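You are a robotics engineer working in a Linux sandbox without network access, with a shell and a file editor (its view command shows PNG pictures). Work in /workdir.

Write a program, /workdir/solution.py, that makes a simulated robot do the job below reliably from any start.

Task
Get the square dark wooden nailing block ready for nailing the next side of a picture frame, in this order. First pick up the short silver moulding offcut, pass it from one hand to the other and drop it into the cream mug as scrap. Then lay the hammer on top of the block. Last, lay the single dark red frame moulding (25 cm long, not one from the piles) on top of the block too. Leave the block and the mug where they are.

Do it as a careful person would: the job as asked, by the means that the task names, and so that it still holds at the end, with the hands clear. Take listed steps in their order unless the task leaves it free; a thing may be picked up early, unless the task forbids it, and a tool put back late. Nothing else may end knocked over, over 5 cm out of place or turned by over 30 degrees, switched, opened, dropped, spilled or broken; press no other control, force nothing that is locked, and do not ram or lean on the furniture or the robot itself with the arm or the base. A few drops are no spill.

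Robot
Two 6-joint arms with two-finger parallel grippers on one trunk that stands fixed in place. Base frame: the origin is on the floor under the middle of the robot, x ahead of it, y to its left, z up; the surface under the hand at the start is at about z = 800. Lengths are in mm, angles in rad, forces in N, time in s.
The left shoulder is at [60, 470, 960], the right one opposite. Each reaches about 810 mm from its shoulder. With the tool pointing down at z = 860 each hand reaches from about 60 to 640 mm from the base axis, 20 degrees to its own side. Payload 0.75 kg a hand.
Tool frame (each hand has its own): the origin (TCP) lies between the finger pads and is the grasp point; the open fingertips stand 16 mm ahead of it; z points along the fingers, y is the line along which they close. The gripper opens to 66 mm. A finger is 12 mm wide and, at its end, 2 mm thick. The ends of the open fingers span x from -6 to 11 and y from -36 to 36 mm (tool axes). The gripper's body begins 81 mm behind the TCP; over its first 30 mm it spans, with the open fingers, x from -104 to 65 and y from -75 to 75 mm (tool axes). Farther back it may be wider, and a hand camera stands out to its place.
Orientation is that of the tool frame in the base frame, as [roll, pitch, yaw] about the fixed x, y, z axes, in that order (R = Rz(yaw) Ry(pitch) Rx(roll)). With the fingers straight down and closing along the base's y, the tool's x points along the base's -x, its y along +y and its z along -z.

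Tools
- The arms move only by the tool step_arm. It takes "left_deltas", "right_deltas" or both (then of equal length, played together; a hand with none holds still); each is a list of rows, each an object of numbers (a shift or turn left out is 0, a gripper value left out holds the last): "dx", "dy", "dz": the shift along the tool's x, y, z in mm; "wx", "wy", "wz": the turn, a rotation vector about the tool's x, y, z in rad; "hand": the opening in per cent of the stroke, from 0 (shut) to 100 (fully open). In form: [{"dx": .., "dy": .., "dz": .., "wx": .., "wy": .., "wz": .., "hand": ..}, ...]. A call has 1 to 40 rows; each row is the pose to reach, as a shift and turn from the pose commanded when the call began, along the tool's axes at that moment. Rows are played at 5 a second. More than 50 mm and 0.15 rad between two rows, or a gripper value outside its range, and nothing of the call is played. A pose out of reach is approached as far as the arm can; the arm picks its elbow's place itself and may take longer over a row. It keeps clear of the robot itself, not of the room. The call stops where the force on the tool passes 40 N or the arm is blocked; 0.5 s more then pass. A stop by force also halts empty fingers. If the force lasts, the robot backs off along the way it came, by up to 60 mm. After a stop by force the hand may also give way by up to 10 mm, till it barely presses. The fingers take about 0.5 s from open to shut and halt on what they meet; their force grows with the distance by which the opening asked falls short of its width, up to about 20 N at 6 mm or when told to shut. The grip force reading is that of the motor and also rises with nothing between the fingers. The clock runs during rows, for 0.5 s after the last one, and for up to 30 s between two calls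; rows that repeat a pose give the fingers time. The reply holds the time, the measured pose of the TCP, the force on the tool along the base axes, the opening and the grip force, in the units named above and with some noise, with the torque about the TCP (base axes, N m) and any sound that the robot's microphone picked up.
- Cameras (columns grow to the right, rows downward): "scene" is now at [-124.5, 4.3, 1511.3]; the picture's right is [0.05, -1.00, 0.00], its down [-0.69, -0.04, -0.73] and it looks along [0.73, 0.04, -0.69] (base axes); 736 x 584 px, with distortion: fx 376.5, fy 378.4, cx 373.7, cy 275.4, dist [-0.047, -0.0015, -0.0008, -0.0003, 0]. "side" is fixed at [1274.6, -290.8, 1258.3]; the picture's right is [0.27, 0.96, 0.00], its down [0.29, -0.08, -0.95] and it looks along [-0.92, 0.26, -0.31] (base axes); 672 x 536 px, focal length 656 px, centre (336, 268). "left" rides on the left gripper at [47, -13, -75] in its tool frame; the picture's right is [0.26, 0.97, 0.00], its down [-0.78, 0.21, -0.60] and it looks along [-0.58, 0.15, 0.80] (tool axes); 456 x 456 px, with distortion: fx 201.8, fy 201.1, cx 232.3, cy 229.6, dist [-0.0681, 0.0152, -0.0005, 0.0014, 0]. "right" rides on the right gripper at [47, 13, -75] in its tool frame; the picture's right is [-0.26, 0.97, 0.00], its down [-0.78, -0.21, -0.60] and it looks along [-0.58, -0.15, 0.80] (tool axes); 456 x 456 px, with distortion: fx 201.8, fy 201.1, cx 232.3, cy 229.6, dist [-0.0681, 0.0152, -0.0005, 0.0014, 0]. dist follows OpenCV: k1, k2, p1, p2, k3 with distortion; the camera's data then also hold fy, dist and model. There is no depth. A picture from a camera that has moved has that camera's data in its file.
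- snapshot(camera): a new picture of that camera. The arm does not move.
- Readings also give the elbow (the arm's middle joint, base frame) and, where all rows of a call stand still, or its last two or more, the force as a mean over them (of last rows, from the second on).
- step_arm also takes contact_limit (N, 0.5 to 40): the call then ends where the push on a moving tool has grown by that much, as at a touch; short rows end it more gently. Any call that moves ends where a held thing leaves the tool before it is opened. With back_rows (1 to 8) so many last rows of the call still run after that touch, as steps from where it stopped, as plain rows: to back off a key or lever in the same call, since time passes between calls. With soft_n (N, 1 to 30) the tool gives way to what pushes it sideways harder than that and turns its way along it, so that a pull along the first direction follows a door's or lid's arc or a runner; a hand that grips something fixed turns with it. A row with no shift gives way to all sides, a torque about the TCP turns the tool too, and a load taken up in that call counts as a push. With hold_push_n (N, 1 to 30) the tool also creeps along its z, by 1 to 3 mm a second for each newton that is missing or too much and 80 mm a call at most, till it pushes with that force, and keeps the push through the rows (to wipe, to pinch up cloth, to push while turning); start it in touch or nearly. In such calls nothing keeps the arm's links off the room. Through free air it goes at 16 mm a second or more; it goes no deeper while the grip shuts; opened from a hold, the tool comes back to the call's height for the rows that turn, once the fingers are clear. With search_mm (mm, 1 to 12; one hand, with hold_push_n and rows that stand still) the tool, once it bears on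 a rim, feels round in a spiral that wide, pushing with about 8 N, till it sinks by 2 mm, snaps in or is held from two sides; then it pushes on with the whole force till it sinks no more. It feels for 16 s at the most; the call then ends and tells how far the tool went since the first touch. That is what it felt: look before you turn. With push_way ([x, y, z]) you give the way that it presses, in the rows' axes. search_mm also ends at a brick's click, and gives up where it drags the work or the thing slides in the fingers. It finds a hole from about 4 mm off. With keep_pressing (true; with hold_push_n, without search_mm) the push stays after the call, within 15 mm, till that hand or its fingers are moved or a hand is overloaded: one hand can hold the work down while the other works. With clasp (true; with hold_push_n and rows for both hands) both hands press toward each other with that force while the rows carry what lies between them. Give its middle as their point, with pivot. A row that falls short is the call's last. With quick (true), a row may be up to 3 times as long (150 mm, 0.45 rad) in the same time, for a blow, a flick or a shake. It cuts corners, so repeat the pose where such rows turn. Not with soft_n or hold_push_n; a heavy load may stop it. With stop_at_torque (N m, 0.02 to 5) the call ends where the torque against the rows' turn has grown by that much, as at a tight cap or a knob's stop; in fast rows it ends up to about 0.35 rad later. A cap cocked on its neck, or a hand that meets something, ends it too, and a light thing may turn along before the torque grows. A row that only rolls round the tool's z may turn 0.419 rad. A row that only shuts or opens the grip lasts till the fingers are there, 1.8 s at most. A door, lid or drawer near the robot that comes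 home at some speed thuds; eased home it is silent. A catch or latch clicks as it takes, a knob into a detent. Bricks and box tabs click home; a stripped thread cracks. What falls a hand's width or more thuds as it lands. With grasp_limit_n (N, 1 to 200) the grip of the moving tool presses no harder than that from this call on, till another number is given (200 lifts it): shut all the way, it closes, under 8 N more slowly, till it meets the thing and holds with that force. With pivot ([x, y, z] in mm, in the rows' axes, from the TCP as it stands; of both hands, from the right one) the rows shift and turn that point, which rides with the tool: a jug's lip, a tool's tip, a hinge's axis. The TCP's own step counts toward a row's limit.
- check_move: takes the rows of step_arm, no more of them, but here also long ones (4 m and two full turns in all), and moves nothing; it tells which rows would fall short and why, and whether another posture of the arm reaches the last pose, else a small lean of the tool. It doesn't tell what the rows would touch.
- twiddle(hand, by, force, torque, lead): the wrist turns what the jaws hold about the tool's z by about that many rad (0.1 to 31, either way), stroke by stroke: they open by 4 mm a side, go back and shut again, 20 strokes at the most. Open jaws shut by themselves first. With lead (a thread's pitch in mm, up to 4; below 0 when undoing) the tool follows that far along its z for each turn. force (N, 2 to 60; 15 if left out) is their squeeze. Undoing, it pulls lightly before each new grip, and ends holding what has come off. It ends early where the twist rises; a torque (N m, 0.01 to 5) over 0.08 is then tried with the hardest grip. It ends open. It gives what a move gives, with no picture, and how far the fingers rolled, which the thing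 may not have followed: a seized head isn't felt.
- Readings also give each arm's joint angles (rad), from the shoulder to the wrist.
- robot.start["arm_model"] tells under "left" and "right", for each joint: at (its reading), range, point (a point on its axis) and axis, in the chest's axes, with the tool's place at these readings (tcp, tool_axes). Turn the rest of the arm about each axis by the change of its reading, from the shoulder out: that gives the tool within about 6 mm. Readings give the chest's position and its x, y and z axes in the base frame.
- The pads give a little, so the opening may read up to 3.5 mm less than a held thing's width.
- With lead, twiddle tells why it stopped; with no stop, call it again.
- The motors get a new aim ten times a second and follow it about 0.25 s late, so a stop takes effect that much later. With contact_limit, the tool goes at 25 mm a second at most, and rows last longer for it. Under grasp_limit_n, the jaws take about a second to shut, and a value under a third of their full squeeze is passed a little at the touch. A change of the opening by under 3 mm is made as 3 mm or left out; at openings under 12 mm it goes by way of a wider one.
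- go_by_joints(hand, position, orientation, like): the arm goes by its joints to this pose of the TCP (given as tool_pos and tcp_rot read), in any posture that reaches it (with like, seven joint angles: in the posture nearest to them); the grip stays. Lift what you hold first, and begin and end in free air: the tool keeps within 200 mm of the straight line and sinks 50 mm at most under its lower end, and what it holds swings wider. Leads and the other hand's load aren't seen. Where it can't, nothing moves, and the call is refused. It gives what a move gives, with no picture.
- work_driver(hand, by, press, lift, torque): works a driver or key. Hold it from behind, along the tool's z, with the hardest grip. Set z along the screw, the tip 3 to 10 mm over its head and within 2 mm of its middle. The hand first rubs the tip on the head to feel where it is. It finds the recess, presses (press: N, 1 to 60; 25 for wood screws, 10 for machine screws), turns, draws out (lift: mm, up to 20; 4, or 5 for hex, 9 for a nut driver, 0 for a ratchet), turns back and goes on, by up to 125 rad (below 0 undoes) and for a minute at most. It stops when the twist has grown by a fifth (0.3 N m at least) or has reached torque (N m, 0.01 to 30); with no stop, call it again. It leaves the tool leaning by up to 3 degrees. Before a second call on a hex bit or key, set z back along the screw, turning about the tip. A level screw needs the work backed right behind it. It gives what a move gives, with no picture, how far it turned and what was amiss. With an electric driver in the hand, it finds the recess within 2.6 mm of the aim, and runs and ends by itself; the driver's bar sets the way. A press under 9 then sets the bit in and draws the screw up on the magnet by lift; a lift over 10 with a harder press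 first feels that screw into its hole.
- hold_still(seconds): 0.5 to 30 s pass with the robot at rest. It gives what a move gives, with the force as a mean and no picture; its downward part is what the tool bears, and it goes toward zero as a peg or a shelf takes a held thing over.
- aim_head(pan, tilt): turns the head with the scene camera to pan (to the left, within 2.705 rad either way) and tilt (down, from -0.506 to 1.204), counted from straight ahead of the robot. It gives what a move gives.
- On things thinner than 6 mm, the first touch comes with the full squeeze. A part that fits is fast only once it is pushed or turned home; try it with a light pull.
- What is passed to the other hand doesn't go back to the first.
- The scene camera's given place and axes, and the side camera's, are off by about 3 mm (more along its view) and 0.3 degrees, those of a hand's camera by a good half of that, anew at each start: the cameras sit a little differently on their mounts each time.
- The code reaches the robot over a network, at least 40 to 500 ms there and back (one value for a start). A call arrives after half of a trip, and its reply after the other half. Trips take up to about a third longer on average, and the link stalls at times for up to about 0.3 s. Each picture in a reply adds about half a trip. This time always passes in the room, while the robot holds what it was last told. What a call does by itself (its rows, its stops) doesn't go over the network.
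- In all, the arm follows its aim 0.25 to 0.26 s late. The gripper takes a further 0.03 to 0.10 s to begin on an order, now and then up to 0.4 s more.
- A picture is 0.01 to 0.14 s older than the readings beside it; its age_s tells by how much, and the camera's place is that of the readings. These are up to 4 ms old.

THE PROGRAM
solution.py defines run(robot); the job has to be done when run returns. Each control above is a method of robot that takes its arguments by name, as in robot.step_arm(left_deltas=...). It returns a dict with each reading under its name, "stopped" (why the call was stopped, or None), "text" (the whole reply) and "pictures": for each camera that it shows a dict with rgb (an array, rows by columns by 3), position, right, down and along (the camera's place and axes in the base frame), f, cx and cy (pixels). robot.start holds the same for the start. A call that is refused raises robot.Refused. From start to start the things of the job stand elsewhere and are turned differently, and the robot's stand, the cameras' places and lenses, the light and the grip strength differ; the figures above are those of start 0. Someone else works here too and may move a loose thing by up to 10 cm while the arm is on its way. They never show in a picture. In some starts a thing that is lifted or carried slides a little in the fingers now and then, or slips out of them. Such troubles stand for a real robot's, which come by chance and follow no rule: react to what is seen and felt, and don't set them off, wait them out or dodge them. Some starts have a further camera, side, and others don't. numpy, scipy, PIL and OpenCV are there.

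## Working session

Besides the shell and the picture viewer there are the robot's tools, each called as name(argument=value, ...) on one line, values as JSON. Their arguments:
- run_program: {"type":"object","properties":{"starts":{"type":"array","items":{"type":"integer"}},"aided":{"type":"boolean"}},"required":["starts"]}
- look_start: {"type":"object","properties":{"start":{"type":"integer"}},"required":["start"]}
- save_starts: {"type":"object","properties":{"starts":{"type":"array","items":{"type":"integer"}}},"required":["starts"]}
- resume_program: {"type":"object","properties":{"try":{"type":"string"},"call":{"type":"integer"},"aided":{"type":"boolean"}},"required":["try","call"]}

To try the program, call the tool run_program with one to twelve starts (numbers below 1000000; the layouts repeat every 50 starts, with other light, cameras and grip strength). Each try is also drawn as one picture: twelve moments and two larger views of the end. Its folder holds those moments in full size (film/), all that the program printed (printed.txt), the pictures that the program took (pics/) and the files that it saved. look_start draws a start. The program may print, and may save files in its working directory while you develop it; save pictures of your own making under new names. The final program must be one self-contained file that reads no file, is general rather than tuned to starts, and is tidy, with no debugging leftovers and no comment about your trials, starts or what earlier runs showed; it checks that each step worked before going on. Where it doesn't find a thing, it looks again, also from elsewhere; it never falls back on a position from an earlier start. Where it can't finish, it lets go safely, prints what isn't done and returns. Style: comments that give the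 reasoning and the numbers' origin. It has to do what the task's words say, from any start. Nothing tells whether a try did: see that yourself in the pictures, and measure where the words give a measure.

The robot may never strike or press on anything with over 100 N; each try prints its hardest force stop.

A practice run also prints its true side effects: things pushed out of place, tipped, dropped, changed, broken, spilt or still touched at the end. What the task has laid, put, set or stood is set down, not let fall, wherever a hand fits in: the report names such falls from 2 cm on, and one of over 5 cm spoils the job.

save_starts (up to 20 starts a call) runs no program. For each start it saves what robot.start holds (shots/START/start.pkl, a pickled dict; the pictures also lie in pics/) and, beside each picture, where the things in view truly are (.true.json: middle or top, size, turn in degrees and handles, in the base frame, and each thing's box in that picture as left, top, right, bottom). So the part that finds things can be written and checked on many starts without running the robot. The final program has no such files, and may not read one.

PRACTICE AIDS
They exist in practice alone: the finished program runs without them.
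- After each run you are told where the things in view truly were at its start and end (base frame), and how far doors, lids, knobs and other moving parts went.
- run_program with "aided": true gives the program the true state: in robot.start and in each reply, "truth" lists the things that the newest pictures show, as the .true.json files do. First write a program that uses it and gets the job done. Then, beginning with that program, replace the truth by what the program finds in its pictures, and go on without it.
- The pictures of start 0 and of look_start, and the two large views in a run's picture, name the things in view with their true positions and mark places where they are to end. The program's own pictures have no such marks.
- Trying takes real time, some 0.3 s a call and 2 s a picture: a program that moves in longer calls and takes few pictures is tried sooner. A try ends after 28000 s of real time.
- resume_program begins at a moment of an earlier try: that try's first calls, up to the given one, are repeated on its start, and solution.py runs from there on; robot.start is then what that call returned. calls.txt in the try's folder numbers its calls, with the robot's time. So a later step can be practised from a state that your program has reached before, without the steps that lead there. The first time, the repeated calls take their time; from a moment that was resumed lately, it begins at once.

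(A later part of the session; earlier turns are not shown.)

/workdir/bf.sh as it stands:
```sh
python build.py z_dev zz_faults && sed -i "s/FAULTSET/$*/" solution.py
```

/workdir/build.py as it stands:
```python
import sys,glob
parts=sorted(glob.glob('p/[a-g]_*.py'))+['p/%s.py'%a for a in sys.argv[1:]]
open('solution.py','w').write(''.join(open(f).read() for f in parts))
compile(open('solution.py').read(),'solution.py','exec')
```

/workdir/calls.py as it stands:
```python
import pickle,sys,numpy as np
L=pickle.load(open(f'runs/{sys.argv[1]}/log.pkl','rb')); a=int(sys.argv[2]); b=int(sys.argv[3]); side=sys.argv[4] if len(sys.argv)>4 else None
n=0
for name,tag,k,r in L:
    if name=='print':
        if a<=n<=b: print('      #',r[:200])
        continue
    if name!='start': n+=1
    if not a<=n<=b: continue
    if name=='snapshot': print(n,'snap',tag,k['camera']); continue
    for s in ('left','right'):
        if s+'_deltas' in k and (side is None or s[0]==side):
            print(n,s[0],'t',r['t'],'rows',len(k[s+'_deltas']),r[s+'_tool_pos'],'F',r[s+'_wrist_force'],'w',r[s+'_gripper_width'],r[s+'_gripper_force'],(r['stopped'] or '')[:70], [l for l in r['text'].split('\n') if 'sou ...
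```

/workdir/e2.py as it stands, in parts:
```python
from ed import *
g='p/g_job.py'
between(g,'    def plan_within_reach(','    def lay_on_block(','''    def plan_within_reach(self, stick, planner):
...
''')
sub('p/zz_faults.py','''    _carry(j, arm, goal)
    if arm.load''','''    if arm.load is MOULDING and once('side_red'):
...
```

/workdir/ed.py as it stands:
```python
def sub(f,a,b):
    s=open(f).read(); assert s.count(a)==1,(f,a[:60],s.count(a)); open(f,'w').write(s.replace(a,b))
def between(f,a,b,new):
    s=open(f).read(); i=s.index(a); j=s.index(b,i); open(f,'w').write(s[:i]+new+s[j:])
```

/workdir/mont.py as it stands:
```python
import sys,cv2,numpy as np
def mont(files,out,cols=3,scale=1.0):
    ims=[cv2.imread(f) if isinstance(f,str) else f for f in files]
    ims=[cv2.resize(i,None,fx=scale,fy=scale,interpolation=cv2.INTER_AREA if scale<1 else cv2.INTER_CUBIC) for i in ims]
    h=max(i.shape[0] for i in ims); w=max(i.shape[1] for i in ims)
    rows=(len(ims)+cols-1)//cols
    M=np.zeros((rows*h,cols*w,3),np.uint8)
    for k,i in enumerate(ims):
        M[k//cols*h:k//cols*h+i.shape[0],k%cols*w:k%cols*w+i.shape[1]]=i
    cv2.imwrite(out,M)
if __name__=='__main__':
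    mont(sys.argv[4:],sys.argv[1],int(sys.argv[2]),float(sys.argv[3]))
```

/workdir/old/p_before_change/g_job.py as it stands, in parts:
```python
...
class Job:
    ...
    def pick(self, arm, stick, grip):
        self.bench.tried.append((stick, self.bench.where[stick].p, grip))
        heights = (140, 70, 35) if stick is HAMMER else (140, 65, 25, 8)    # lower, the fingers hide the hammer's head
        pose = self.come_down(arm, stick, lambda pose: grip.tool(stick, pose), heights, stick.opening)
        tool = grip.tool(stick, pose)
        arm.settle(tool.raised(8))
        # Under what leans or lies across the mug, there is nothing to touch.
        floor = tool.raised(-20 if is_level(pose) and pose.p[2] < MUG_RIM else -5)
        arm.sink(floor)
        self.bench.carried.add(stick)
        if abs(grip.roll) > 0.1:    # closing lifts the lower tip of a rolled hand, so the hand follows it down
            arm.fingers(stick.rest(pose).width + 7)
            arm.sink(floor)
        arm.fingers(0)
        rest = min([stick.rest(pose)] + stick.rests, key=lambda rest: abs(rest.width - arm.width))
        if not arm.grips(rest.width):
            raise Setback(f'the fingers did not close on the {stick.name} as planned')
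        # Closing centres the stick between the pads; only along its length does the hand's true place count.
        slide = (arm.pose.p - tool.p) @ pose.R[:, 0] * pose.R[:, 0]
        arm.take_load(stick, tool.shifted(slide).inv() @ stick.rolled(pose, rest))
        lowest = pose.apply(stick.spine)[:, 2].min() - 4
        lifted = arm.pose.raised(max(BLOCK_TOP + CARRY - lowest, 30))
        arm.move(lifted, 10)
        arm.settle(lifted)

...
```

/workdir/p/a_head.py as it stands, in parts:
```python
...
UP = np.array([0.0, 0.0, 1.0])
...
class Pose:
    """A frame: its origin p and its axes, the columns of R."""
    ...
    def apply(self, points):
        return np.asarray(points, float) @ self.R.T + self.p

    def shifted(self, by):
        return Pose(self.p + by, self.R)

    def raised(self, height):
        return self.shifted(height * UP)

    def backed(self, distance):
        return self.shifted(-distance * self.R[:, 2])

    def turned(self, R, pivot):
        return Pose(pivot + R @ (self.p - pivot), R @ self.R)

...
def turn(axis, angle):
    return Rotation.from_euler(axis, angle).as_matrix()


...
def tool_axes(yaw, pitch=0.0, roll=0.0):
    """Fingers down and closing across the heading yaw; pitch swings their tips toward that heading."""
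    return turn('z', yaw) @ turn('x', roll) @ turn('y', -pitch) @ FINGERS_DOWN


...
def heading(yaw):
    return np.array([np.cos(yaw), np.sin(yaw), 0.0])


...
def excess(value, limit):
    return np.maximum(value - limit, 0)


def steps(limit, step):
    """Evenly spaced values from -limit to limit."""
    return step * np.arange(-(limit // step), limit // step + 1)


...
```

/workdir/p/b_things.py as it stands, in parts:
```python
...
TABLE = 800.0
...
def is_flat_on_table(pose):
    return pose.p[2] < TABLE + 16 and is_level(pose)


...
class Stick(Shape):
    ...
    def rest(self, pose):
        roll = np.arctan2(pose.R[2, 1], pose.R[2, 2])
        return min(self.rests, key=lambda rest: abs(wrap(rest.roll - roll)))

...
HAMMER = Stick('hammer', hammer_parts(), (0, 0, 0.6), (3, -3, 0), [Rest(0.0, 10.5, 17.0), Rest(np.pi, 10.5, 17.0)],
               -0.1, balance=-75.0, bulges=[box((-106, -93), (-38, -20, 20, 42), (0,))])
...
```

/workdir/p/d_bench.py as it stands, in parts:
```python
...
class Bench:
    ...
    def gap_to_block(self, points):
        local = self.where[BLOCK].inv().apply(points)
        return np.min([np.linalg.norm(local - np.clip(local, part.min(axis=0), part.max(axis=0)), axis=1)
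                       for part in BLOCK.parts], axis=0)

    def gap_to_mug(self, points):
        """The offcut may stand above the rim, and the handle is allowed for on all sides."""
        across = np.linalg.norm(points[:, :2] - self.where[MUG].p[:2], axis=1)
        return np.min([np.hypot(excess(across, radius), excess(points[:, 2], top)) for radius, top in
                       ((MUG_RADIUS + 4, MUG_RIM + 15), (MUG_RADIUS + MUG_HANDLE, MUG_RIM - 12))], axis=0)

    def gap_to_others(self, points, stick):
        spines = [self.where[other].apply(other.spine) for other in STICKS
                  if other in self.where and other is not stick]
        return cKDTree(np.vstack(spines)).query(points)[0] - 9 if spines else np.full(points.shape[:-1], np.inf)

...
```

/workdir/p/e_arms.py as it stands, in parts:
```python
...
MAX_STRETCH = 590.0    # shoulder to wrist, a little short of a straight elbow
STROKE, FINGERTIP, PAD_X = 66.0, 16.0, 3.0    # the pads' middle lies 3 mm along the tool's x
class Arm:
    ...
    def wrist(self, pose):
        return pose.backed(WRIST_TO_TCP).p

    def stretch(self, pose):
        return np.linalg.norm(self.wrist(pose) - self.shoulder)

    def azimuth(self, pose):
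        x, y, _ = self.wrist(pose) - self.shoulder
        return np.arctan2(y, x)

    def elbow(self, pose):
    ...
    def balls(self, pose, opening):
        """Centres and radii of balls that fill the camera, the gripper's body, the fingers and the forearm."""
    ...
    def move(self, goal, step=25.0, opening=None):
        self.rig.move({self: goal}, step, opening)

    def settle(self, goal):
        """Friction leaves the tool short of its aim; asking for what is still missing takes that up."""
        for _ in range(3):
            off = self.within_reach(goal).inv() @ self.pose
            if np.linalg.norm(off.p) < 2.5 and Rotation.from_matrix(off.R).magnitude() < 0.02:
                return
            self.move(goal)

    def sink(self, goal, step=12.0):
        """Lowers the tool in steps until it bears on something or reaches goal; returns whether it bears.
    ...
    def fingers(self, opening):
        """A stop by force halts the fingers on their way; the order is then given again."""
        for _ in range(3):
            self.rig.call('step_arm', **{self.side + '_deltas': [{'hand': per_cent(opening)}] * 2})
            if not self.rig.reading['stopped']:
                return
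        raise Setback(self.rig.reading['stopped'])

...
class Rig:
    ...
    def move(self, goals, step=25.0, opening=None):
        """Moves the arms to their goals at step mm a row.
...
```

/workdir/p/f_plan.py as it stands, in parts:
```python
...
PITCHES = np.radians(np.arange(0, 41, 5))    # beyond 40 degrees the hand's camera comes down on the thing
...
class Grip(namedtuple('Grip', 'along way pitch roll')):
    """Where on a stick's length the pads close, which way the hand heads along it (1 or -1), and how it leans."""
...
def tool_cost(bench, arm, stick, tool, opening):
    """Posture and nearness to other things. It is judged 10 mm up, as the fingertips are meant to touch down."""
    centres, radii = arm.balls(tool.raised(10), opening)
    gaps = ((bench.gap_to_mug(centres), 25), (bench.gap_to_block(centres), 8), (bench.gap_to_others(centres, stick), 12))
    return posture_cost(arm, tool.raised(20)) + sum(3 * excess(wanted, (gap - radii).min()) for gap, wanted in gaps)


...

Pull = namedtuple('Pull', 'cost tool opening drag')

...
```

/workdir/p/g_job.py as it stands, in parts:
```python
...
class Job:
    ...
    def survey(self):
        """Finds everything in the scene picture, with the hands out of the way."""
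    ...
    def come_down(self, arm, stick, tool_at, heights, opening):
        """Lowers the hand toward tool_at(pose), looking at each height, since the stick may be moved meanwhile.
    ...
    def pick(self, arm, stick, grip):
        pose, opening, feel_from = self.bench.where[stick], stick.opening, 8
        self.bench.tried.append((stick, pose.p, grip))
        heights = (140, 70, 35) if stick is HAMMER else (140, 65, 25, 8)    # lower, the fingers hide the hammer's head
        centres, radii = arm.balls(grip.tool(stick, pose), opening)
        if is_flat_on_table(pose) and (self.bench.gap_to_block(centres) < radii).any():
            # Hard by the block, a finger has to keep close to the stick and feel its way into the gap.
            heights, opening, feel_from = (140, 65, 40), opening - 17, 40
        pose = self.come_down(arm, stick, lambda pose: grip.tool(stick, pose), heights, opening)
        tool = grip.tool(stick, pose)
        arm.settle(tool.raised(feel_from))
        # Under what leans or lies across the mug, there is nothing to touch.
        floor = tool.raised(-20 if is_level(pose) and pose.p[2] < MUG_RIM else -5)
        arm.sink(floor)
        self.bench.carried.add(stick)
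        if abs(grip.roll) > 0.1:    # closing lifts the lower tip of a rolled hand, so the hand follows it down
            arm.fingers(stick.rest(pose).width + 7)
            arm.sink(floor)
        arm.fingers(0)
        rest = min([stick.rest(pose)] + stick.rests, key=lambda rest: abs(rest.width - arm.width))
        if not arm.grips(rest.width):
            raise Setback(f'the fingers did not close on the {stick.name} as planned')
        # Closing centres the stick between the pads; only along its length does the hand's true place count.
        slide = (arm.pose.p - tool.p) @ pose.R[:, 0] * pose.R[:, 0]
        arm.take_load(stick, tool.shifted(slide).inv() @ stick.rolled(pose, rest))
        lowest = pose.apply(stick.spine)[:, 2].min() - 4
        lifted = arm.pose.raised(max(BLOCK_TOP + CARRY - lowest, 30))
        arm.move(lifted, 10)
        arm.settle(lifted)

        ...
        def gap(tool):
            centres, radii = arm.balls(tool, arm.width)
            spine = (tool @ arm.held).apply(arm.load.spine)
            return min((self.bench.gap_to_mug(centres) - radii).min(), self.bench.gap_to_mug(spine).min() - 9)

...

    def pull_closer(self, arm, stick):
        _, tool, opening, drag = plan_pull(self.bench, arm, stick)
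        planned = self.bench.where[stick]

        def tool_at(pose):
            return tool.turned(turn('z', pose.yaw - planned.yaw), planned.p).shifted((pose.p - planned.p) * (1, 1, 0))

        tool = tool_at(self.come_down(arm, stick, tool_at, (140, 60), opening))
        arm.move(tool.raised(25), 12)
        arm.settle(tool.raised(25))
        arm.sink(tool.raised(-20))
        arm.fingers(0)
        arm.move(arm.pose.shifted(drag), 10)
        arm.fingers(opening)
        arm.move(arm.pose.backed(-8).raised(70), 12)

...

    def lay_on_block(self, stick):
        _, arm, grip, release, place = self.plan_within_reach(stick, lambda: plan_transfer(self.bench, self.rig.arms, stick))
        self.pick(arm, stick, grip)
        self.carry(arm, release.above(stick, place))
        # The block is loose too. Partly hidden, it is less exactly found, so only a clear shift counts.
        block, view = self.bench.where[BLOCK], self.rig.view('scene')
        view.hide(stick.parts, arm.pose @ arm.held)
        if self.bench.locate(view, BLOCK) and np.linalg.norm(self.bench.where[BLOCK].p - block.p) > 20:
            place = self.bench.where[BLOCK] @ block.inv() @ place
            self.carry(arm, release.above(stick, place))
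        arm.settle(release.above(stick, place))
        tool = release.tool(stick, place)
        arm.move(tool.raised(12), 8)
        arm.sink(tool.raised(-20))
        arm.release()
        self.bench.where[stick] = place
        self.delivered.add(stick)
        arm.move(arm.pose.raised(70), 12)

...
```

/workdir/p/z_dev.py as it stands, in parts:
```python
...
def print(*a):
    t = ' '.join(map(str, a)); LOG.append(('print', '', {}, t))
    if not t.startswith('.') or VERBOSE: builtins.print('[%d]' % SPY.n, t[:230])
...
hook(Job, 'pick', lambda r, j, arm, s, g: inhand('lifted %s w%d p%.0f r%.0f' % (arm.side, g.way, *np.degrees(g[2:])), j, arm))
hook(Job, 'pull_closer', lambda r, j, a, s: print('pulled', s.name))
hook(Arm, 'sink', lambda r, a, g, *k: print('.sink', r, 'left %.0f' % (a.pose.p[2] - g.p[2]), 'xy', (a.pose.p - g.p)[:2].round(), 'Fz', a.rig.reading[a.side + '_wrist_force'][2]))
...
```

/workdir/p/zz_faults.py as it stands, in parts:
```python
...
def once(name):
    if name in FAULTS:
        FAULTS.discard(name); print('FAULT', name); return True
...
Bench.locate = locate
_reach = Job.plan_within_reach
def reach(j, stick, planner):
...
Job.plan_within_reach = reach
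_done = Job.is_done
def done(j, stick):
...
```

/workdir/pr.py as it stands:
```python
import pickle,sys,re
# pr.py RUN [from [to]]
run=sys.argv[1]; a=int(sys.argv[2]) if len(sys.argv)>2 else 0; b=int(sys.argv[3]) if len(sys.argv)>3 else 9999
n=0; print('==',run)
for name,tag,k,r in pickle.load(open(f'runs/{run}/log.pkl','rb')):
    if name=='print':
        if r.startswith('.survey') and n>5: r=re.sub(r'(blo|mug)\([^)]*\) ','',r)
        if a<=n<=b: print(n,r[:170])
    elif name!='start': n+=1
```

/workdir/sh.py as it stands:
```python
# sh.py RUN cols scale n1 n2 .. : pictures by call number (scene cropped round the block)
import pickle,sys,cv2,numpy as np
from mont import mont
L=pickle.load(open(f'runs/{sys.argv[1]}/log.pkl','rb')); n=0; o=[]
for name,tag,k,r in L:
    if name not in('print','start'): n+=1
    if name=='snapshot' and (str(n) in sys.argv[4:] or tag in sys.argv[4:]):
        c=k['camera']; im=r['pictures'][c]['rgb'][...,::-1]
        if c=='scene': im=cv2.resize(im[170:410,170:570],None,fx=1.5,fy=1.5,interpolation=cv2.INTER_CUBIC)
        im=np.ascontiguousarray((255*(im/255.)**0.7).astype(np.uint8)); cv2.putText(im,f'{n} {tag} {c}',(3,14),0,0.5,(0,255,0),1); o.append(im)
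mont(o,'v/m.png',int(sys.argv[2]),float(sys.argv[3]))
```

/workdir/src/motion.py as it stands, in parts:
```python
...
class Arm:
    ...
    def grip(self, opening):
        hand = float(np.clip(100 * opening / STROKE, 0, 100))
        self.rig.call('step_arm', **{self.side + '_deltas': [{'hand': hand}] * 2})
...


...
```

```bash
cd /workdir && python pr.py 020_start52 30 85; python calls.py 020_start52 36 50 l; python pr.py 020_start80 30 70;  python pr.py 020_start69 22 73; python pr.py 020_start57 30 70; python sh.py 020_start52 4 1 look_at_stick; python - <<'E'
import cv2
im=cv2.imread('/workdir/v/m.png'); print(im.shape); cv2.imwrite('/workdir/v/m.png',im[456:456*3])
E
```

```text
== 020_start52
32 .carry setback []
32 Setback: the red moulding slipped in the left hand.
37 .survey sil(-3 1 0 y1 r0|t0) ham(0 5 0 y0 r0|t0) red(2 4 0 y0 r0|t0) q0.81/1.0 q1.00/1.0 q1.00/0.5 q0.96/1.0 q0.99/1.0 mug False
39 .look red(-12 1 6 y-3 r90|t0) q0.94/0.8
41 .look red(-14 3 0 y-4 r0|t0) q0.87/0.7
43 .look red(-7 2 0 y-4 r0|t0) q0.85/0.7
46 .sink True left 45 xy [ 1. -1.] Fz 6.7
47 .pick setback []
47 Setback: the fingers did not close on the red moulding as planned.
52 .survey sil(-3 1 0 y1 r0|t0) ham(0 5 0 y0 r0|t0) red(-0 3 0 y1 r0|t0) q0.86/1.0 q1.00/1.0 q0.99/0.6 q0.96/1.0 q0.99/1.0 mug False
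54 .look red(10 3 0 y-4 r0|t0) q0.79/0.7
56 .look red(-14 4 0 y-4 r0|t0) q0.85/0.6
58 .look red(4 1 0 y-3 r0|t0) q0.95/0.6
63 .sink True left 45 xy [ 4. -4.] Fz 5.0
64 .pick setback []
64 Setback: the fingers did not close on the red moulding as planned.
69 .survey sil(-3 1 0 y1 r0|t0) ham(0 5 0 y0 r0|t0) red(2 4 0 y-0 r0|t0) q0.91/1.0 q1.00/1.0 q1.00/0.5 q0.96/1.0 q0.99/1.0 mug False
71 .look red(-2 8 0 y-3 r0|t0) q0.90/0.6
73 .look red(2 5 0 y-3 r0|t0) q0.81/0.6
75 .look red(13 3 0 y-3 r0|t0) q0.85/0.6
79 .sink True left 44 xy [ 5. -2.] Fz 5.7
80 .pick setback []
80 Setback: the fingers did not close on the red moulding as planned.
85 .survey sil(-2 1 0 y0 r0|t0) ham(0 5 0 y0 r0|t0) red(2 4 0 y1 r0|t0) q0.96/1.0 q1.00/1.0 q1.00/0.5 q0.96/1.0 q0.99/1.0 mug False
37 snap survey scene
      # .survey blo(-1 8 -0 y1 r-0|tNone) mug(2 5 -0 y-0 r0|t0) sil(-3 1 0 y1 r0|t0) ham(0 5 0 y0 r0|t0) red(2 4 0 y0 r0|t0) q0.81/1.0 q1.00/1.0 q1.00/0.5 q0.96/1.0 q0.99/1.0 mug False
38 l t 70.4 rows 16 [508.2, 177.7, 959.6] F [-20.9, 14.7, -6.2] w 40.7 0.1  []
39 snap look_at_stick left
      # .look red(-12 1 6 y-3 r90|t0) q0.94/0.8
40 l t 73.2 rows 8 [505.2, 173.2, 888.6] F [6.5, -3.9, 5.2] w 40.7 0.2  []
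41 snap look_at_stick left
      # .look red(-14 3 0 y-4 r0|t0) q0.87/0.7
42 l t 75.1 rows 4 [501.1, 174.5, 858.0] F [0.0, -0.6, 3.5] w 40.7 0.0  []
43 snap look_at_stick left
      # .look red(-7 2 0 y-4 r0|t0) q0.85/0.7
44 l t 76.8 rows 3 [502.6, 174.6, 847.3] F [5.2, -3.6, 5.8] w 40.7 0.0  []
45 l t 77.9 rows 2 [503.2, 174.1, 843.8] F [8.1, -5.1, 15.4] w 40.3 0.0  []
46 l t 79.0 rows 2 [502.9, 174.4, 843.9] F [-0.6, 1.4, 6.7] w 40.7 0.0  []
      # .sink True left 45 xy [ 1. -1.] Fz 6.7
47 l t 80.2 rows 2 [502.5, 174.2, 842.9] F [1.5, -1.3, 3.9] w 0.0 21.2  []
      # .pick setback []
      # Setback: the fingers did not close on the red moulding as planned.
48 l t 81.4 rows 2 [501.9, 175.5, 841.6] F [1.4, -0.6, 3.3] w 18.0 0.1  []
49 l t 84.1 rows 10 [500.5, 176.8, 941.2] F [-2.8, 1.1, -8.2] w 18.0 0.1  []
50 l t 88.0 rows 16 [329.3, 471.3, 1086.2] F [10.5, 0.5, 4.3] w 65.6 0.1  []
== 020_start80
31 .carry setback []
31 Setback: the red moulding slipped in the left hand.
36 .survey sil(-3 0 0 y1 r0|t0) ham(-0 -3 0 y0 r0|t0) red(1 -0 0 y1 r0|t0) q0.81/1.0 q1.00/1.0 q1.00/0.6 q0.91/1.0 q0.99/1.0 mug False
38 .look red(5 -12 0 y3 r0|t0) q0.99/0.7
40 .look red(2 -9 0 y4 r0|t0) q0.98/0.7
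43 .look red(-1 -7 0 y4 r0|t0) q0.96/0.7
46 .sink True left 49 xy [ 2. -1.] Fz 5.4
47 .pick setback []
47 Setback: the fingers did not close on the red moulding as planned.
52 .survey sil(-3 0 0 y1 r0|t0) ham(-0 -3 0 y0 r0|t0) red(0 -0 0 y1 r0|t0) q0.87/1.0 q1.00/1.0 q1.00/0.6 q0.91/1.0 q0.99/1.0 mug False
54 .look red(2 -10 0 y4 r0|t0) q0.97/0.9
56 .look red(1 -8 0 y4 r0|t0) q0.99/0.8
58 .look red(-9 -7 0 y4 r0|t0) q0.96/0.7
64 .sink True left 49 xy [ 1. -1.] Fz 4.3
65 .pick setback []
65 Setback: the fingers did not close on the red moulding as planned.
70 .survey sil(-2 0 0 y1 r0|t0) ham(-0 -3 0 y0 r0|t0) red(0 0 0 y0 r0|t0) q0.90/1.0 q1.00/1.0 q1.00/0.6 q0.91/1.0 q0.99/1.0 mug False
== 020_start69
24 .carry setback []
24 Setback: the red moulding slipped in the left hand.
29 .survey sil(0 -4 0 y-0 r0|t0) ham(1 0 0 y0 r0|t0) red(-10 -8 6 y0 r90|t0) q0.89/1.0 q1.00/1.0 q0.98/1.0 q1.00/1.0 q0.99/1.0 mug False
31 .look red(-22 6 6 y5 r90|t0) q0.92/0.7
33 .look red(-15 0 6 y7 r90|t0) q0.89/0.7
38 .look red(12 21 6 y7 r90|t0) q0.60/0.7
38 .pick setback ['q0.60/0.7']
38 Setback: the red moulding has been moved.
42 .survey sil(0 -4 0 y-0 r0|t0) ham(1 0 0 y0 r0|t0) red(4 -0 0 y-0 r0|t0) q0.99/1.0 q1.00/1.0 q1.00/1.0 q1.00/1.0 q1.00/1.0 mug False
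44 .look red(-5 12 0 y4 r0|t0) q1.00/0.6
46 .look red(-8 5 0 y5 r0|t0) q1.00/0.6
49 .look red(-12 1 0 y5 r0|t0) q1.00/0.6
51 .look red(-13 -1 0 y5 r0|t0) q1.00/0.6
53 .sink True left 23 xy [ 1. -0.] Fz 2.7
57 .lifted left w-1 p20 r0 red(1 -0 3 y6 r-0|t1) w 29.0
59 .carried red(2 1 3 y5 r0|t4) w 29.0
66 .sink True left 23 xy [ 2. -2.] Fz 5.5
72 .survey sil(0 -4 0 y-0 r0|t0) ham(1 0 0 y0 r0|t0) red(3 2 0 y1 r0|t0) q0.96/1.0 q1.00/1.0 q0.95/0.7 q1.00/1.0 q0.99/1.0 mug False
73 Done.
73 t 121.2 cpu 22
== 020_start57
32 .carry setback []
32 Setback: the red moulding slipped in the left hand.
37 .survey ham(3 -4 0 y-0 r0|t0) red(1 1 0 y0 r0|t0) q0.80/1.0 q1.00/1.0 q1.00/0.6 q0.85/1.0 mug False
39 .look red(-6 -11 0 y-0 r0|t0) q0.95/0.9
41 .look red(-5 -7 0 y-1 r0|t0) q0.98/0.8
43 .look red(0 -6 0 y-1 r0|t0) q0.97/0.7
49 .sink True left 25 xy [1. 3.] Fz 5.7
55 .lifted left w-1 p0 r-4 red(-5 -4 3 y-1 r-0|t7) w 29.5
57 .carried red(-5 -5 3 y-1 r0|t7) w 29.5
63 .sink True left 22 xy [ 1. -2.] Fz 5.0
69 .survey ham(3 -4 0 y-0 r0|t0) red(-10 6 6 y-0 r90|t0) q0.76/1.0 q1.00/1.0 q0.92/0.8 q0.85/1.0 mug False
70 Done.
70 t 139.5 cpu 30
(3192, 1824, 3)
```

View /workdir/v/m.png

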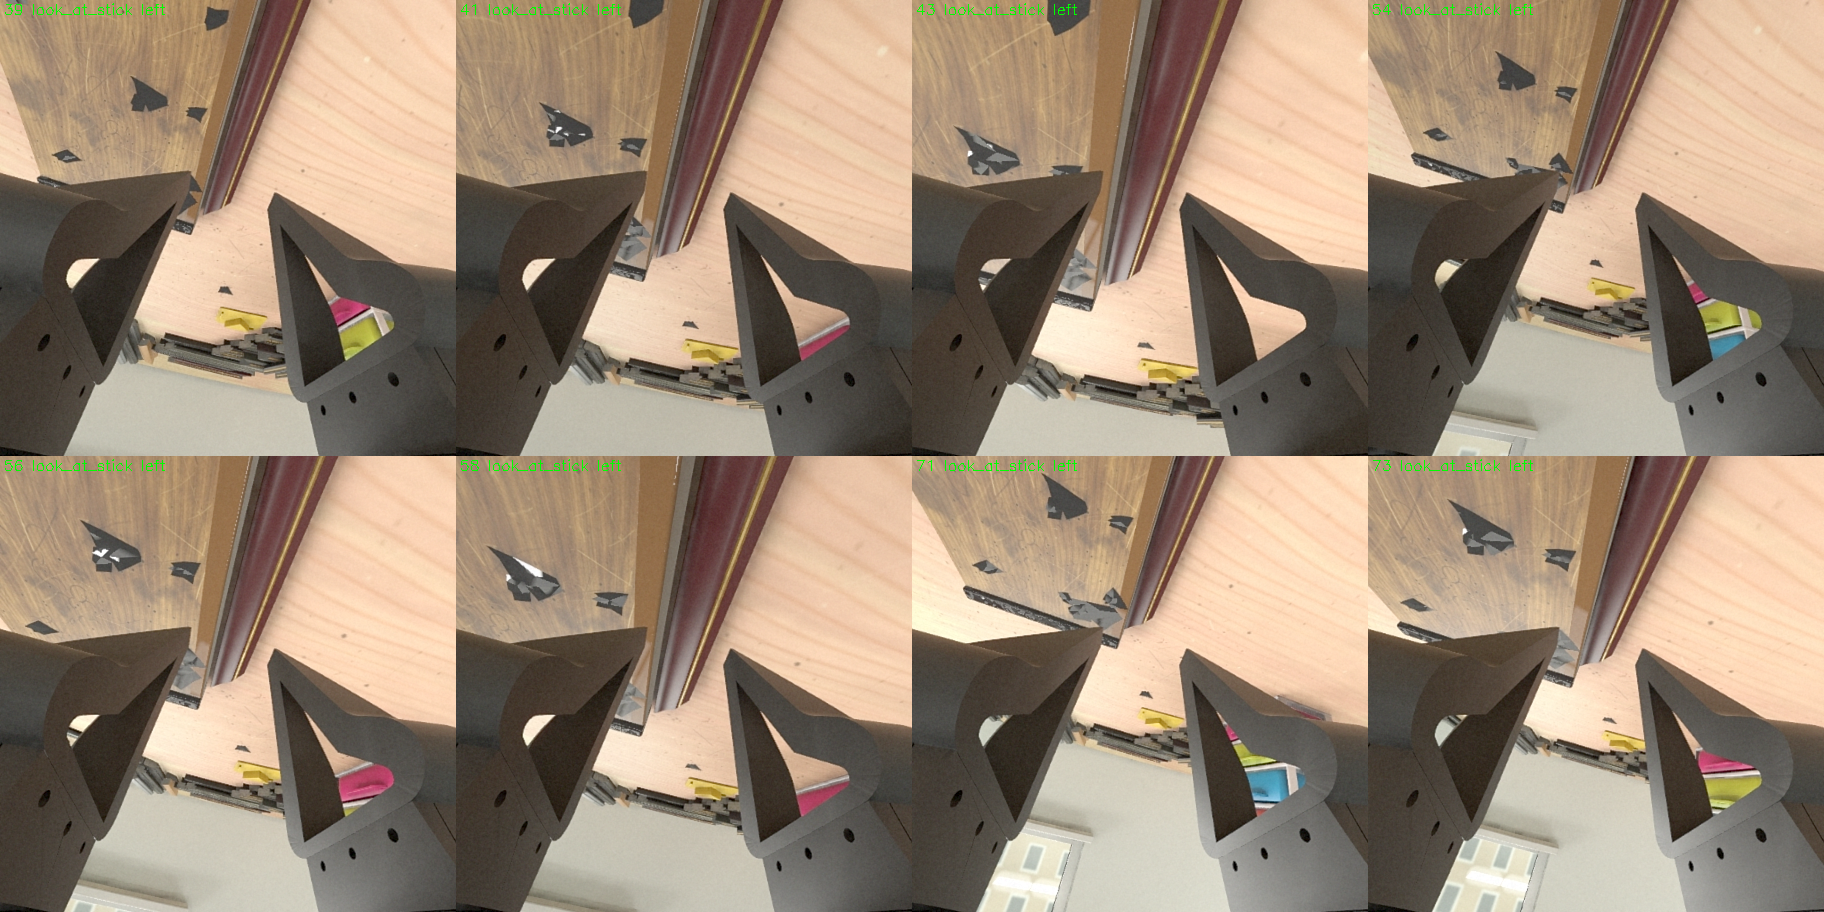

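```bash
cd /workdir && grep -l "pulled" runs/*/printed.txt; grep -h "pulled" runs/*/printed.txt; for r in $(grep -l "pulled" runs/*/printed.txt); do d=$(basename $(dirname $r)); python pr.py $d | grep -B6 -A3 pulled | cut -c1-150; done
```

```text
runs/009_start15/printed.txt
runs/009_start3/printed.txt
runs/010_start15/printed.txt
runs/010_start3/printed.txt
runs/015_start25/printed.txt
runs/018_start75/printed.txt
[79] pulled hammer
[73] pulled hammer
[87] pulled hammer
[105] pulled hammer
[76] pulled hammer
[23] pulled silver offcut
[84] pulled silver offcut
47 .mug True mug(2 -10 0 y0 r0|t0) sil(-4 3 -1 y-58 r-9|t89) q1.00/0.7
57 .sink False left -4 xy [ 0. -0.] Fz 6.5
63 .survey ham(-2 3 0 y-0 r0|t0) red(0 6 0 y-0 r0|t0) q0.95/1.0 q1.00/1.0 q1.00/1.0 q0.94/1.0 mug True
65 .look ham(18 -2 0 y5 r0|t0) q0.87/0.4
67 .look ham(24 -8 0 y4 r0|t0) q0.71/0.4
75 .sink True left 15 xy [1. 1.] Fz 11.7
79 pulled hammer
83 .survey ham(-2 3 -0 y-1 r0|t0) red(0 6 0 y-0 r0|t0) q0.90/1.0 q1.00/1.0 q1.00/1.0 q0.95/1.0 mug True
85 .look ham(17 -5 -0 y4 r0|t0) q0.90/0.5
87 .look ham(24 -8 -0 y4 r180|t0) q0.84/0.5
45 .mug True mug(-8 7 0 y0 r0|t0) sil(-9 -1 -1 y-148 r-29|t92) q1.00/0.7
55 .sink False left -3 xy [0. 1.] Fz 6.4
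61 .survey ham(-0 4 0 y-1 r0|t0) red(9 3 0 y-0 r0|t0) q1.00/1.0 q1.00/1.0 q1.00/1.0 q0.96/1.0 mug True
63 .look ham(-13 5 0 y-2 r0|t0) q0.97/0.6
65 .look ham(-11 6 0 y-3 r0|t0) q0.93/0.4
69 .sink True left 29 xy [-0.  0.] Fz 11.6
73 pulled hammer
77 .survey ham(-1 3 -0 y-0 r0|t0) red(9 3 0 y-0 r0|t0) q1.00/1.0 q1.00/1.0 q1.00/1.0 q0.95/1.0 mug True
79 .look ham(-7 -4 -0 y0 r0|t0) q0.95/0.9
81 .look ham(-3 -4 -0 y-1 r0|t0) q0.93/1.0
54 .mug True mug(3 -11 0 y0 r0|t0) sil(-4 2 -1 y-91 r-38|t88) q1.00/0.7
64 .sink False left -4 xy [-0.  0.] Fz 7.1
70 .survey red(0 6 0 y-0 r0|t0) ham(-2 3 0 y-0 r0|t0) q0.93/1.0 q1.00/1.0 q1.00/1.0 q0.94/1.0 mug True
72 .look ham(19 -3 0 y5 r0|t0) q0.86/0.4
74 .look ham(22 -7 0 y4 r0|t0) q0.69/0.4
83 .sink True left 15 xy [ 1. -0.] Fz 8.1
87 pulled hammer
91 .survey red(0 6 0 y0 r0|t0) ham(-3 3 -0 y-0 r0|t0) q0.90/1.0 q1.00/1.0 q1.00/1.0 q0.94/1.0 mug True
93 .look ham(16 -5 -0 y5 r0|t0) q0.90/0.5
95 .look ham(18 -8 -0 y5 r0|t0) q0.78/0.5
101 .sink True left 16 xy [-0. -1.] Fz 8.6
105 pulled hammer
109 .survey red(0 6 0 y-0 r0|t0) ham(-3 4 -0 y-1 r0|t0) q0.97/1.0 q1.00/1.0 q1.00/1.0 q0.97/1.0 mug True
111 .look ham(11 1 -0 y4 r0|t0) q0.92/0.4
113 .look ham(6 -3 -0 y4 r0|t0) q0.93/0.5
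47 .mug True mug(-8 7 0 y0 r0|t0) sil(-7 -1 -1 y125 r-118|t92) q1.00/0.7
57 .sink False left -3 xy [0. 1.] Fz 5.3
63 .survey red(9 4 0 y-0 r0|t0) ham(-0 4 0 y-1 r0|t0) q1.00/1.0 q1.00/1.0 q1.00/1.0 q0.96/1.0 mug True
65 .look ham(-13 5 0 y-2 r0|t0) q0.96/0.6
67 .look ham(-10 6 0 y-3 r0|t0) q0.93/0.5
72 .sink True left 34 xy [ 2. -0.] Fz 6.5
76 pulled hammer
80 .survey red(9 4 0 y-0 r0|t0) ham(-2 0 -0 y-0 r0|t0) q1.00/1.0 q1.00/1.0 q1.00/1.0 q0.97/0.9 mug True
82 .look ham(-8 5 -0 y-2 r0|t0) q0.93/0.4
84 .look ham(-1 5 -0 y-3 r0|t0) q0.91/0.5
5 .pull_closer setback ['q0.58/0.4']
5 Setback: the silver offcut is not where it was seen.
9 .survey red(-10 0 0 y1 r0|t0) sil(294 296 0 y96 r0|t0) ham(-7 -5 0 y-0 r0|t0) q0.97/1.0 q1.00/1.0 q1.00/1.0 q0.95/1.0 q0.88/1.0 mug False
11 .look sil(322 348 6 y111 r90|t0) q0.82/0.9
13 .look sil(348 391 6 y102 r90|t0) q0.64/0.7
19 .sink True left 46 xy [-96.  -7.] Fz 8.7
23 pulled silver offcut
27 .survey red(-10 0 0 y1 r0|t0) sil(300 318 0 y93 r0|t0) ham(-8 -6 0 y0 r0|t0) q0.96/1.0 q1.00/1.0 q1.00/1.0 q0.95/1.0 q0.91/1.0 mug False
29 .look sil(312 290 0 y102 r0|t0) q0.67/0.7
30 !! pull_closer ['stops so far: 1, the hardest at 40 N', 'stopped in row 9 (left hand): the force on the tool passed its limit at 40 N (the readings
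64 .pull_closer setback []
64 Setback: stopped in row 4 (right hand): the held thing left the tool; the commanded pose is now the measured one.
69 .survey sil(5 4 0 y175 r180|t0) red(5 5 0 y-0 r0|t0) ham(1 5 0 y-0 r0|t0) q0.96/1.0 q1.00/1.0 q0.44/1.0 q1.00/1.0 q0.99/1.0 q0.98/0.7 mug False
71 .look sil(8 -2 0 y-176 r180|t0) q0.96/0.3
73 .look sil(2 -3 0 y-172 r180|t0) q0.96/0.7
80 .sink True left 17 xy [3. 1.] Fz 6.8
84 pulled silver offcut
89 .survey sil(3 4 0 y179 r180|t0) red(6 5 0 y-0 r0|t0) ham(1 5 0 y-0 r0|t0) q0.98/1.0 q0.99/1.0 q0.44/1.0 q1.00/1.0 q0.98/1.0 q0.98/1.0 mug False
91 .look sil(12 1 0 y-179 r180|t0) q1.00/1.0
93 .look sil(8 2 0 y-177 r180|t0) q1.00/1.0
```

```bash
cd /workdir && cat > e3.py <<'E'
from ed import *
g='p/g_job.py'; f='p/f_plan.py'
between(g,'        pose, opening, feel_from = self.bench','        # Under what leans','''        self.bench.tried.append((stick, self.bench.where[stick].p, grip))
        heights = (140, 70, 35) if stick is HAMMER else (140, 65, 25, 8)    # lower, the fingers hide the hammer's head
        pose = self.come_down(arm, stick, lambda pose: grip.tool(stick, pose), heights, stick.opening)
        tool = grip.tool(stick, pose)
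        arm.settle(tool.raised(8))
''')
between(g,'    def pull_closer(','    def lay_on_block(','''    def pull_closer(self, arm, stick, hold):
        planned, drag = self.bench.where[stick], plan_drag(self.bench, arm, stick, hold)

        def tool_at(pose):
            moved = (pose.p - planned.p) * (1, 1, 0)
            return hold.tool.turned(turn('z', pose.yaw - planned.yaw), planned.p).shifted(moved)

        tool = tool_at(self.come_down(arm, stick, tool_at, (140, 60), hold.opening))
        arm.move(tool.raised(25), 12)
        arm.settle(tool.raised(25))
        arm.sink(tool.raised(-20))
        arm.fingers(0)
        arm.move(arm.pose.shifted(drag).raised(-hold.press), 10)
        arm.fingers(hold.opening)
        arm.move(arm.pose.backed(-8).raised(70), 12)

    def plan_within_reach(self, stick, planner):
        """Plans a pick, after drawing the stick closer if it cannot be picked well where it lies."""
        for pulls_left in (2, 1, 0):
            plan = planner()
            hold = pulls_left and hold_for_pull(self.bench, plan.arm, stick, plan.grip)
            if not hold:
                return plan
            self.pull_closer(plan.arm, stick, hold)
            self.survey()
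            self.found = None

''')
s=open(f).read(); i=s.index("Pull = namedtuple(")
open(f,'w').write(s[:i]+'''Hold = namedtuple('Hold', 'tool opening press')    # press: how far the tool is aimed below what it touches


def hold_for_pull(bench, arm, stick, grip):
    """How to take hold of a stick that has to be drawn closer over the table; None if the grip will do as it is."""
    pose = bench.where[stick]
    if not is_flat_on_table(pose):
        return None
    tool = grip._replace(roll=np.clip(grip.roll, -0.2, 0.2)).tool(stick, pose)    # leaning more, a hand holds badly
    if arm.stretch(tool) < MAX_STRETCH:
        # Hard by the block no finger fits in beside it, so the shut fingertips bear on its top.
        centres, radii = arm.balls(tool, stick.opening)
        cramped = (bench.gap_to_block(centres) < radii).any()
        return Hold(tool.raised(2 * stick.rest(pose).height), 0, 4) if cramped else None
    # Far out, it is gripped wherever that can be done, or else hooked with shut fingers. A hook needs room beside
    # the stick, and far from its balance it would only turn it.
    holds = [(30 * abs(roll) + 0.05 * abs(along), Grip(along, way, PITCHES[-1], roll).tool(stick, pose), stick.opening)
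             for along, way, roll in product(steps(stick.half - 35, 20), (1, -1), np.radians(steps(24, 8)))
             if stick is not HAMMER or along > stick.balance[0]]
    spine, balance = pose.apply(stick.spine), pose.apply(stick.balance)
    hook = tool_axes(arm.bearing(balance), PITCHES[-1])
    tips = (spine + 32 * heading(arm.bearing(balance))) * (1, 1, 0) + (TABLE + 5) * UP
    holds += [(20 + 0.5 * np.linalg.norm(tip - balance), Pose(tip, hook).backed(FINGERTIP), 0)
              for tip in tips[cKDTree(spine).query(tips)[0] > 20]]
    _, tool, opening = min(holds, key=lambda hold: hold[0] + tool_cost(bench, arm, stick, *hold[1:]))
    return Hold(tool, opening, 0)


def plan_drag(bench, arm, stick, hold):
    """The shift, roughly toward the shoulder, that brings the stick within easy reach and past the other things."""
    spine, balance = bench.where[stick].apply(stick.spine), bench.where[stick].apply(stick.balance)

    def cost(drag):
        swept = np.vstack([spine + share * drag for share in (0.33, 0.67, 1)])
        gaps = bench.gap_to_mug(swept), bench.gap_to_block(swept), bench.gap_to_others(swept, stick)
        far = excess(np.linalg.norm((balance + drag - arm.shoulder)[:2]), 540)
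        return (tool_cost(bench, arm, stick, hold.tool.shifted(drag), hold.opening) + 0.3 * far
                + sum(2 * excess(30, gap.min()) for gap in gaps))

    return min((-length * heading(arm.bearing(balance) + swerve)
                for swerve, length in product(steps(0.6, 0.3), (70, 100, 130))), key=cost)
''')
sub('p/e_arms.py','''    def azimuth(self, pose):
        x, y, _ = self.wrist(pose) - self.shoulder
        return np.arctan2(y, x)
''','''    def bearing(self, point):
        x, y, _ = point - self.shoulder
        return np.arctan2(y, x)

    def azimuth(self, pose):
        return self.bearing(self.wrist(pose))
''')
sub('p/z_dev.py',"lambda r, j, a, s: print('pulled', s.name)","lambda r, j, a, s, h: print('pulled', s.name, h[1:])")
between('p/zz_faults.py','_reach = Job','_done = Job','''_hold = hold_for_pull
def hold_for_pull(bench, arm, stick, grip):
    global MAX_STRETCH
    if once('pull_' + stick.name[:3]):
        real = arm.stretch; calls = []
        def fake(pose):
            calls.append(1); return 700 if len(calls) == 1 else real(pose)
        arm.stretch = fake
        try: return _hold(bench, arm, stick, grip)
        finally: del arm.stretch
    return _hold(bench, arm, stick, grip)
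''')
E
python e3.py && sh bf.sh skip noham side_red
```

```text
(no output)
```

run_program(starts=[52,80,57], aided=true)

```text
start 52: the program ran to its end; ended at 164 s after 96 calls; force stops 0; side effects: none; picture: runs/021_start52/film.png
truly, at the start (base frame, mm): silver moulding offcut middle [385.0, 401.0, 809.0], turned -63.0 degrees; mug middle [423.0, -420.0, 847.0], turned -28.0 degrees; hammer middle [628.0, -242.0, 810.0], turned -18.0 degrees; nailing block top [522.0, 50.0, 830.0], turned -91.0 degrees; twenty-five centimetre red frame moulding middle [531.0, 279.0, 809.0], turned -12.0 degrees; nailing block middle [530.0, 50.0, 818.0], turned -90.0 degrees
truly, at the end (base frame, mm): silver moulding offcut middle [385.0, 401.0, 809.0], turned -63.0 degrees; mug middle [423.0, -420.0, 847.0], turned -28.0 degrees; hammer middle [628.0, -242.0, 810.0], turned -18.0 degrees; nailing block top [522.0, 51.0, 830.0], turned -91.0 degrees; twenty-five centimetre red frame moulding middle [490.0, 95.0, 839.0], turned -12.0 degrees; drill speed switch middle [423.0, -537.0, 826.0], slid to 0.0 (shut 0.0, open 10.0); cordless drill middle [423.0, -610.0, 825.0], turned -3.0 degrees; charcoal picture frame middle [294.0, -624.0, 827.0], turned -92.0 degrees; drill trigger middle [448.0, -607.0, 825.0], slid to -0.0 (shut 0.0, open 8.0); black picture frame middle [292.0, -622.0, 809.0], turned -90.0 degrees; drill clutch ring middle [487.0, -568.0, 825.0], turned to -0.0 degrees (shut 0.0, open 288.0); drill chuck middle [520.0, -570.0, 824.0], turned to -0.0 degrees (shut 0.0, open 360.0); rear battery catch middle [386.0, -699.0, 826.0], turned to -0.0 degrees (shut 0.0, open 10.0); drill battery middle [414.0, -699.0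, 825.0], turned -3.0 degrees; black spacer strip middle [566.0, -670.0, 803.0], turned -161.0 degrees; black spacer strip middle [582.0, -655.0, 803.0], turned -161.0 degrees
truly, parts that move: drill speed switch slides from 0 (shut) to 10 (open) mm: 0 at the start, 0 to 0 on the way, 0 at the end; drill trigger slides from 0 (shut) to 8 (open) mm: -0 at the start, -0 to -0 on the way, -0 at the end; drill clutch ring turns from 0 (shut) to 288 (open) degrees: -0 at the start, -0 to -0 on the way, -0 at the end; drill chuck turns from 0 (shut) to 360 (open) degrees: -0 at the start, -0 to -0 on the way, -0 at the end; rear battery catch turns from 0 (shut) to 10 (open) degrees: -0 at the start, -0 to -0 on the way, -0 at the end; blue mini drawer slides from 0 (shut) to 88 (open) mm: -0 at the start, -0 to -0 on the way, -0 at the end; red mini drawer slides from 0 (shut) to 88 (open) mm: 0 at the start, 0 to 0 on the way, 0 at the end; green mini drawer slides from 0 (shut) to 88 (open) mm: -0 at the start, -0 to -0 on the way, -0 at the end
[18] FAULT side_red
[24] Setback: the red moulding slipped in the left hand.
[42] pulled red moulding (0, 4)
[61] !! pick ['stopped in row 2 (left hand): the held thing left the tool; the commanded pose is now the measured one']
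[61] Setback: the red moulding slipped in the left hand.
[96] Done.
[96] t 163.6 cpu 25

start 80: the program ran to its end; ended at 139 s after 86 calls; force stops 0; side effects: none; picture: runs/021_start80/film.png
truly, at the start (base frame, mm): silver moulding offcut middle [356.0, 434.0, 809.0], turned 158.0 degrees; mug middle [334.0, -356.0, 847.0], turned -88.0 degrees; hammer middle [583.0, -209.0, 810.0], turned -88.0 degrees; nailing block top [522.0, 50.0, 830.0], turned -91.0 degrees; twenty-five centimetre red frame moulding middle [370.0, 155.0, 809.0], turned -87.0 degrees; nailing block middle [530.0, 50.0, 818.0], turned -90.0 degrees
truly, at the end (base frame, mm): silver moulding offcut middle [356.0, 434.0, 809.0], turned 158.0 degrees; mug middle [334.0, -356.0, 847.0], turned -88.0 degrees; hammer middle [583.0, -209.0, 810.0], turned -88.0 degrees; nailing block top [527.0, 49.0, 830.0], turned -92.0 degrees; twenty-five centimetre red frame moulding middle [495.0, 99.0, 839.0], turned -20.0 degrees; drill speed switch middle [423.0, -537.0, 826.0], slid to 0.0 (shut 0.0, open 10.0); cordless drill middle [423.0, -610.0, 825.0], turned -3.0 degrees; charcoal picture frame middle [294.0, -624.0, 827.0], turned -92.0 degrees; drill trigger middle [448.0, -608.0, 825.0], slid to -0.0 (shut 0.0, open 8.0); black picture frame middle [292.0, -622.0, 809.0], turned -90.0 degrees; drill clutch ring middle [487.0, -568.0, 825.0], turned to -0.0 degrees (shut 0.0, open 288.0); drill chuck middle [520.0, -570.0, 824.0], turned to -0.0 degrees (shut 0.0, open 360.0); rear battery catch middle [385.0, -699.0, 826.0], turned to -0.0 degrees (shut 0.0, open 10.0); drill battery middle [414.0, -699.0, 825.0], turned -3.0 degrees; black spacer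 strip middle [566.0, -671.0, 803.0], turned -161.0 degrees; black spacer strip middle [581.0, -655.0, 803.0], turned -161.0 degrees
truly, parts that move: drill speed switch slides from 0 (shut) to 10 (open) mm: 0 at the start, 0 to 0 on the way, 0 at the end; drill trigger slides from 0 (shut) to 8 (open) mm: -0 at the start, -0 to -0 on the way, -0 at the end; drill clutch ring turns from 0 (shut) to 288 (open) degrees: -0 at the start, -0 to -0 on the way, -0 at the end; drill chuck turns from 0 (shut) to 360 (open) degrees: -0 at the start, -0 to -0 on the way, -0 at the end; rear battery catch turns from 0 (shut) to 10 (open) degrees: -0 at the start, -0 to -0 on the way, -0 at the end; green mini drawer slides from 0 (shut) to 88 (open) mm: -0 at the start, -0 to -0 on the way, -0 at the end; pink mini drawer slides from 0 (shut) to 88 (open) mm: -0 at the start, -0 to -0 on the way, -0 at the end; red mini drawer slides from 0 (shut) to 88 (open) mm: 0 at the start, 0 to 0 on the way, 0 at the end
[25] FAULT side_red
[32] Setback: the red moulding slipped in the left hand.
[50] pulled red moulding (0, 4)
[86] Done.
[86] t 139.0 cpu 21

start 57: the program ran to its end; ended at 163 s after 80 calls; force stops 0; side effects: none; picture: runs/021_start57/film.png
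truly, at the start (base frame, mm): silver moulding offcut middle [262.0, 330.0, 809.0], turned 77.0 degrees; mug middle [343.0, -222.0, 847.0], turned -6.0 degrees; hammer middle [541.0, -216.0, 810.0], turned -104.0 degrees; nailing block top [522.0, 100.0, 830.0], turned -91.0 degrees; twenty-five centimetre red frame moulding middle [504.0, 377.0, 809.0], turned 82.0 degrees; nailing block middle [530.0, 100.0, 818.0], turned -90.0 degrees
truly, at the end (base frame, mm): silver moulding offcut middle [262.0, 330.0, 809.0], turned 77.0 degrees; mug middle [343.0, -222.0, 847.0], turned -6.0 degrees; hammer middle [541.0, -216.0, 810.0], turned -104.0 degrees; nailing block top [522.0, 100.0, 830.0], turned -91.0 degrees; twenty-five centimetre red frame moulding middle [496.0, 140.0, 839.0], turned 166.0 degrees; drill speed switch middle [423.0, -487.0, 826.0], slid to 0.0 (shut 0.0, open 10.0); charcoal picture frame middle [294.0, -574.0, 827.0], turned -92.0 degrees; cordless drill middle [423.0, -560.0, 825.0], turned -3.0 degrees; black picture frame middle [292.0, -572.0, 809.0], turned -90.0 degrees; drill trigger middle [448.0, -558.0, 825.0], slid to -0.0 (shut 0.0, open 8.0); drill clutch ring middle [487.0, -518.0, 825.0], turned to -0.0 degrees (shut 0.0, open 288.0); rear battery catch middle [385.0, -649.0, 826.0], turned to -0.0 degrees (shut 0.0, open 10.0); drill battery middle [414.0, -649.0, 825.0], turned -3.0 degrees; drill chuck middle [520.0, -520.0, 824.0], turned to -0.0 degrees (shut 0.0, open 360.0); bronze water bottle middle [555.0, -742.0, 919.0], turned -90.0 degrees; black spacer strip middle [566.0, -621.0, 803.0], turned -161.0 degrees
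truly, parts that move: drill speed switch slides from 0 (shut) to 10 (open) mm: 0 at the start, 0 to 0 on the way, 0 at the end; drill trigger slides from 0 (shut) to 8 (open) mm: -0 at the start, -0 to -0 on the way, -0 at the end; drill clutch ring turns from 0 (shut) to 288 (open) degrees: -0 at the start, -0 to -0 on the way, -0 at the end; rear battery catch turns from 0 (shut) to 10 (open) degrees: -0 at the start, -0 to -0 on the way, -0 at the end; drill chuck turns from 0 (shut) to 360 (open) degrees: -0 at the start, -0 to -0 on the way, -0 at the end; blue mini drawer slides from 0 (shut) to 88 (open) mm: -0 at the start, -0 to -0 on the way, -0 at the end; red mini drawer slides from 0 (shut) to 88 (open) mm: 0 at the start, 0 to 0 on the way, 0 at the end; green mini drawer slides from 0 (shut) to 88 (open) mm: -0 at the start, -0 to -0 on the way, -0 at the end
[17] FAULT side_red
[24] Setback: the red moulding slipped in the left hand.
[42] pulled red moulding (0, 4)
[80] Done.
[80] t 163.1 cpu 32
```

```bash
cd /workdir && rm -rf old/p_021 && cp -r p old/p_021 && python pr.py 021_start80 30 60 | cut -c1-160 && sh bf.sh only offcut && grep -n "^FAULTS" solution.py
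```

```text
== 021_start80
32 .carry setback []
32 Setback: the red moulding slipped in the left hand.
37 .survey sil(-2 0 0 y1 r0|t0) ham(-0 -3 0 y0 r0|t0) red(-1 -0 0 y1 r0|t0) q0.86/1.0 q1.00/1.0 q0.99/0.6 q0.91/1.0 q0.99/1.0 mug False
39 .look red(11 -11 0 y3 r0|t0) q0.92/0.7
41 .look red(24 -8 0 y4 r0|t0) q0.97/0.5
46 .sink True left 20 xy [ 3. -3.] Fz 6.3
50 pulled red moulding (0, 4)
55 .survey sil(-2 0 0 y1 r0|t0) ham(-0 -3 0 y0 r0|t0) red(0 -1 0 y-0 r0|t0) q0.95/1.0 q1.00/1.0 q1.00/1.0 q0.92/1.0 q0.99/1.0 mug False
57 .look red(14 -9 0 y3 r0|t0) q1.00/0.8
59 .look red(14 -7 0 y4 r0|t0) q1.00/0.7
1469:FAULTS = set('only offcut'.split())
```

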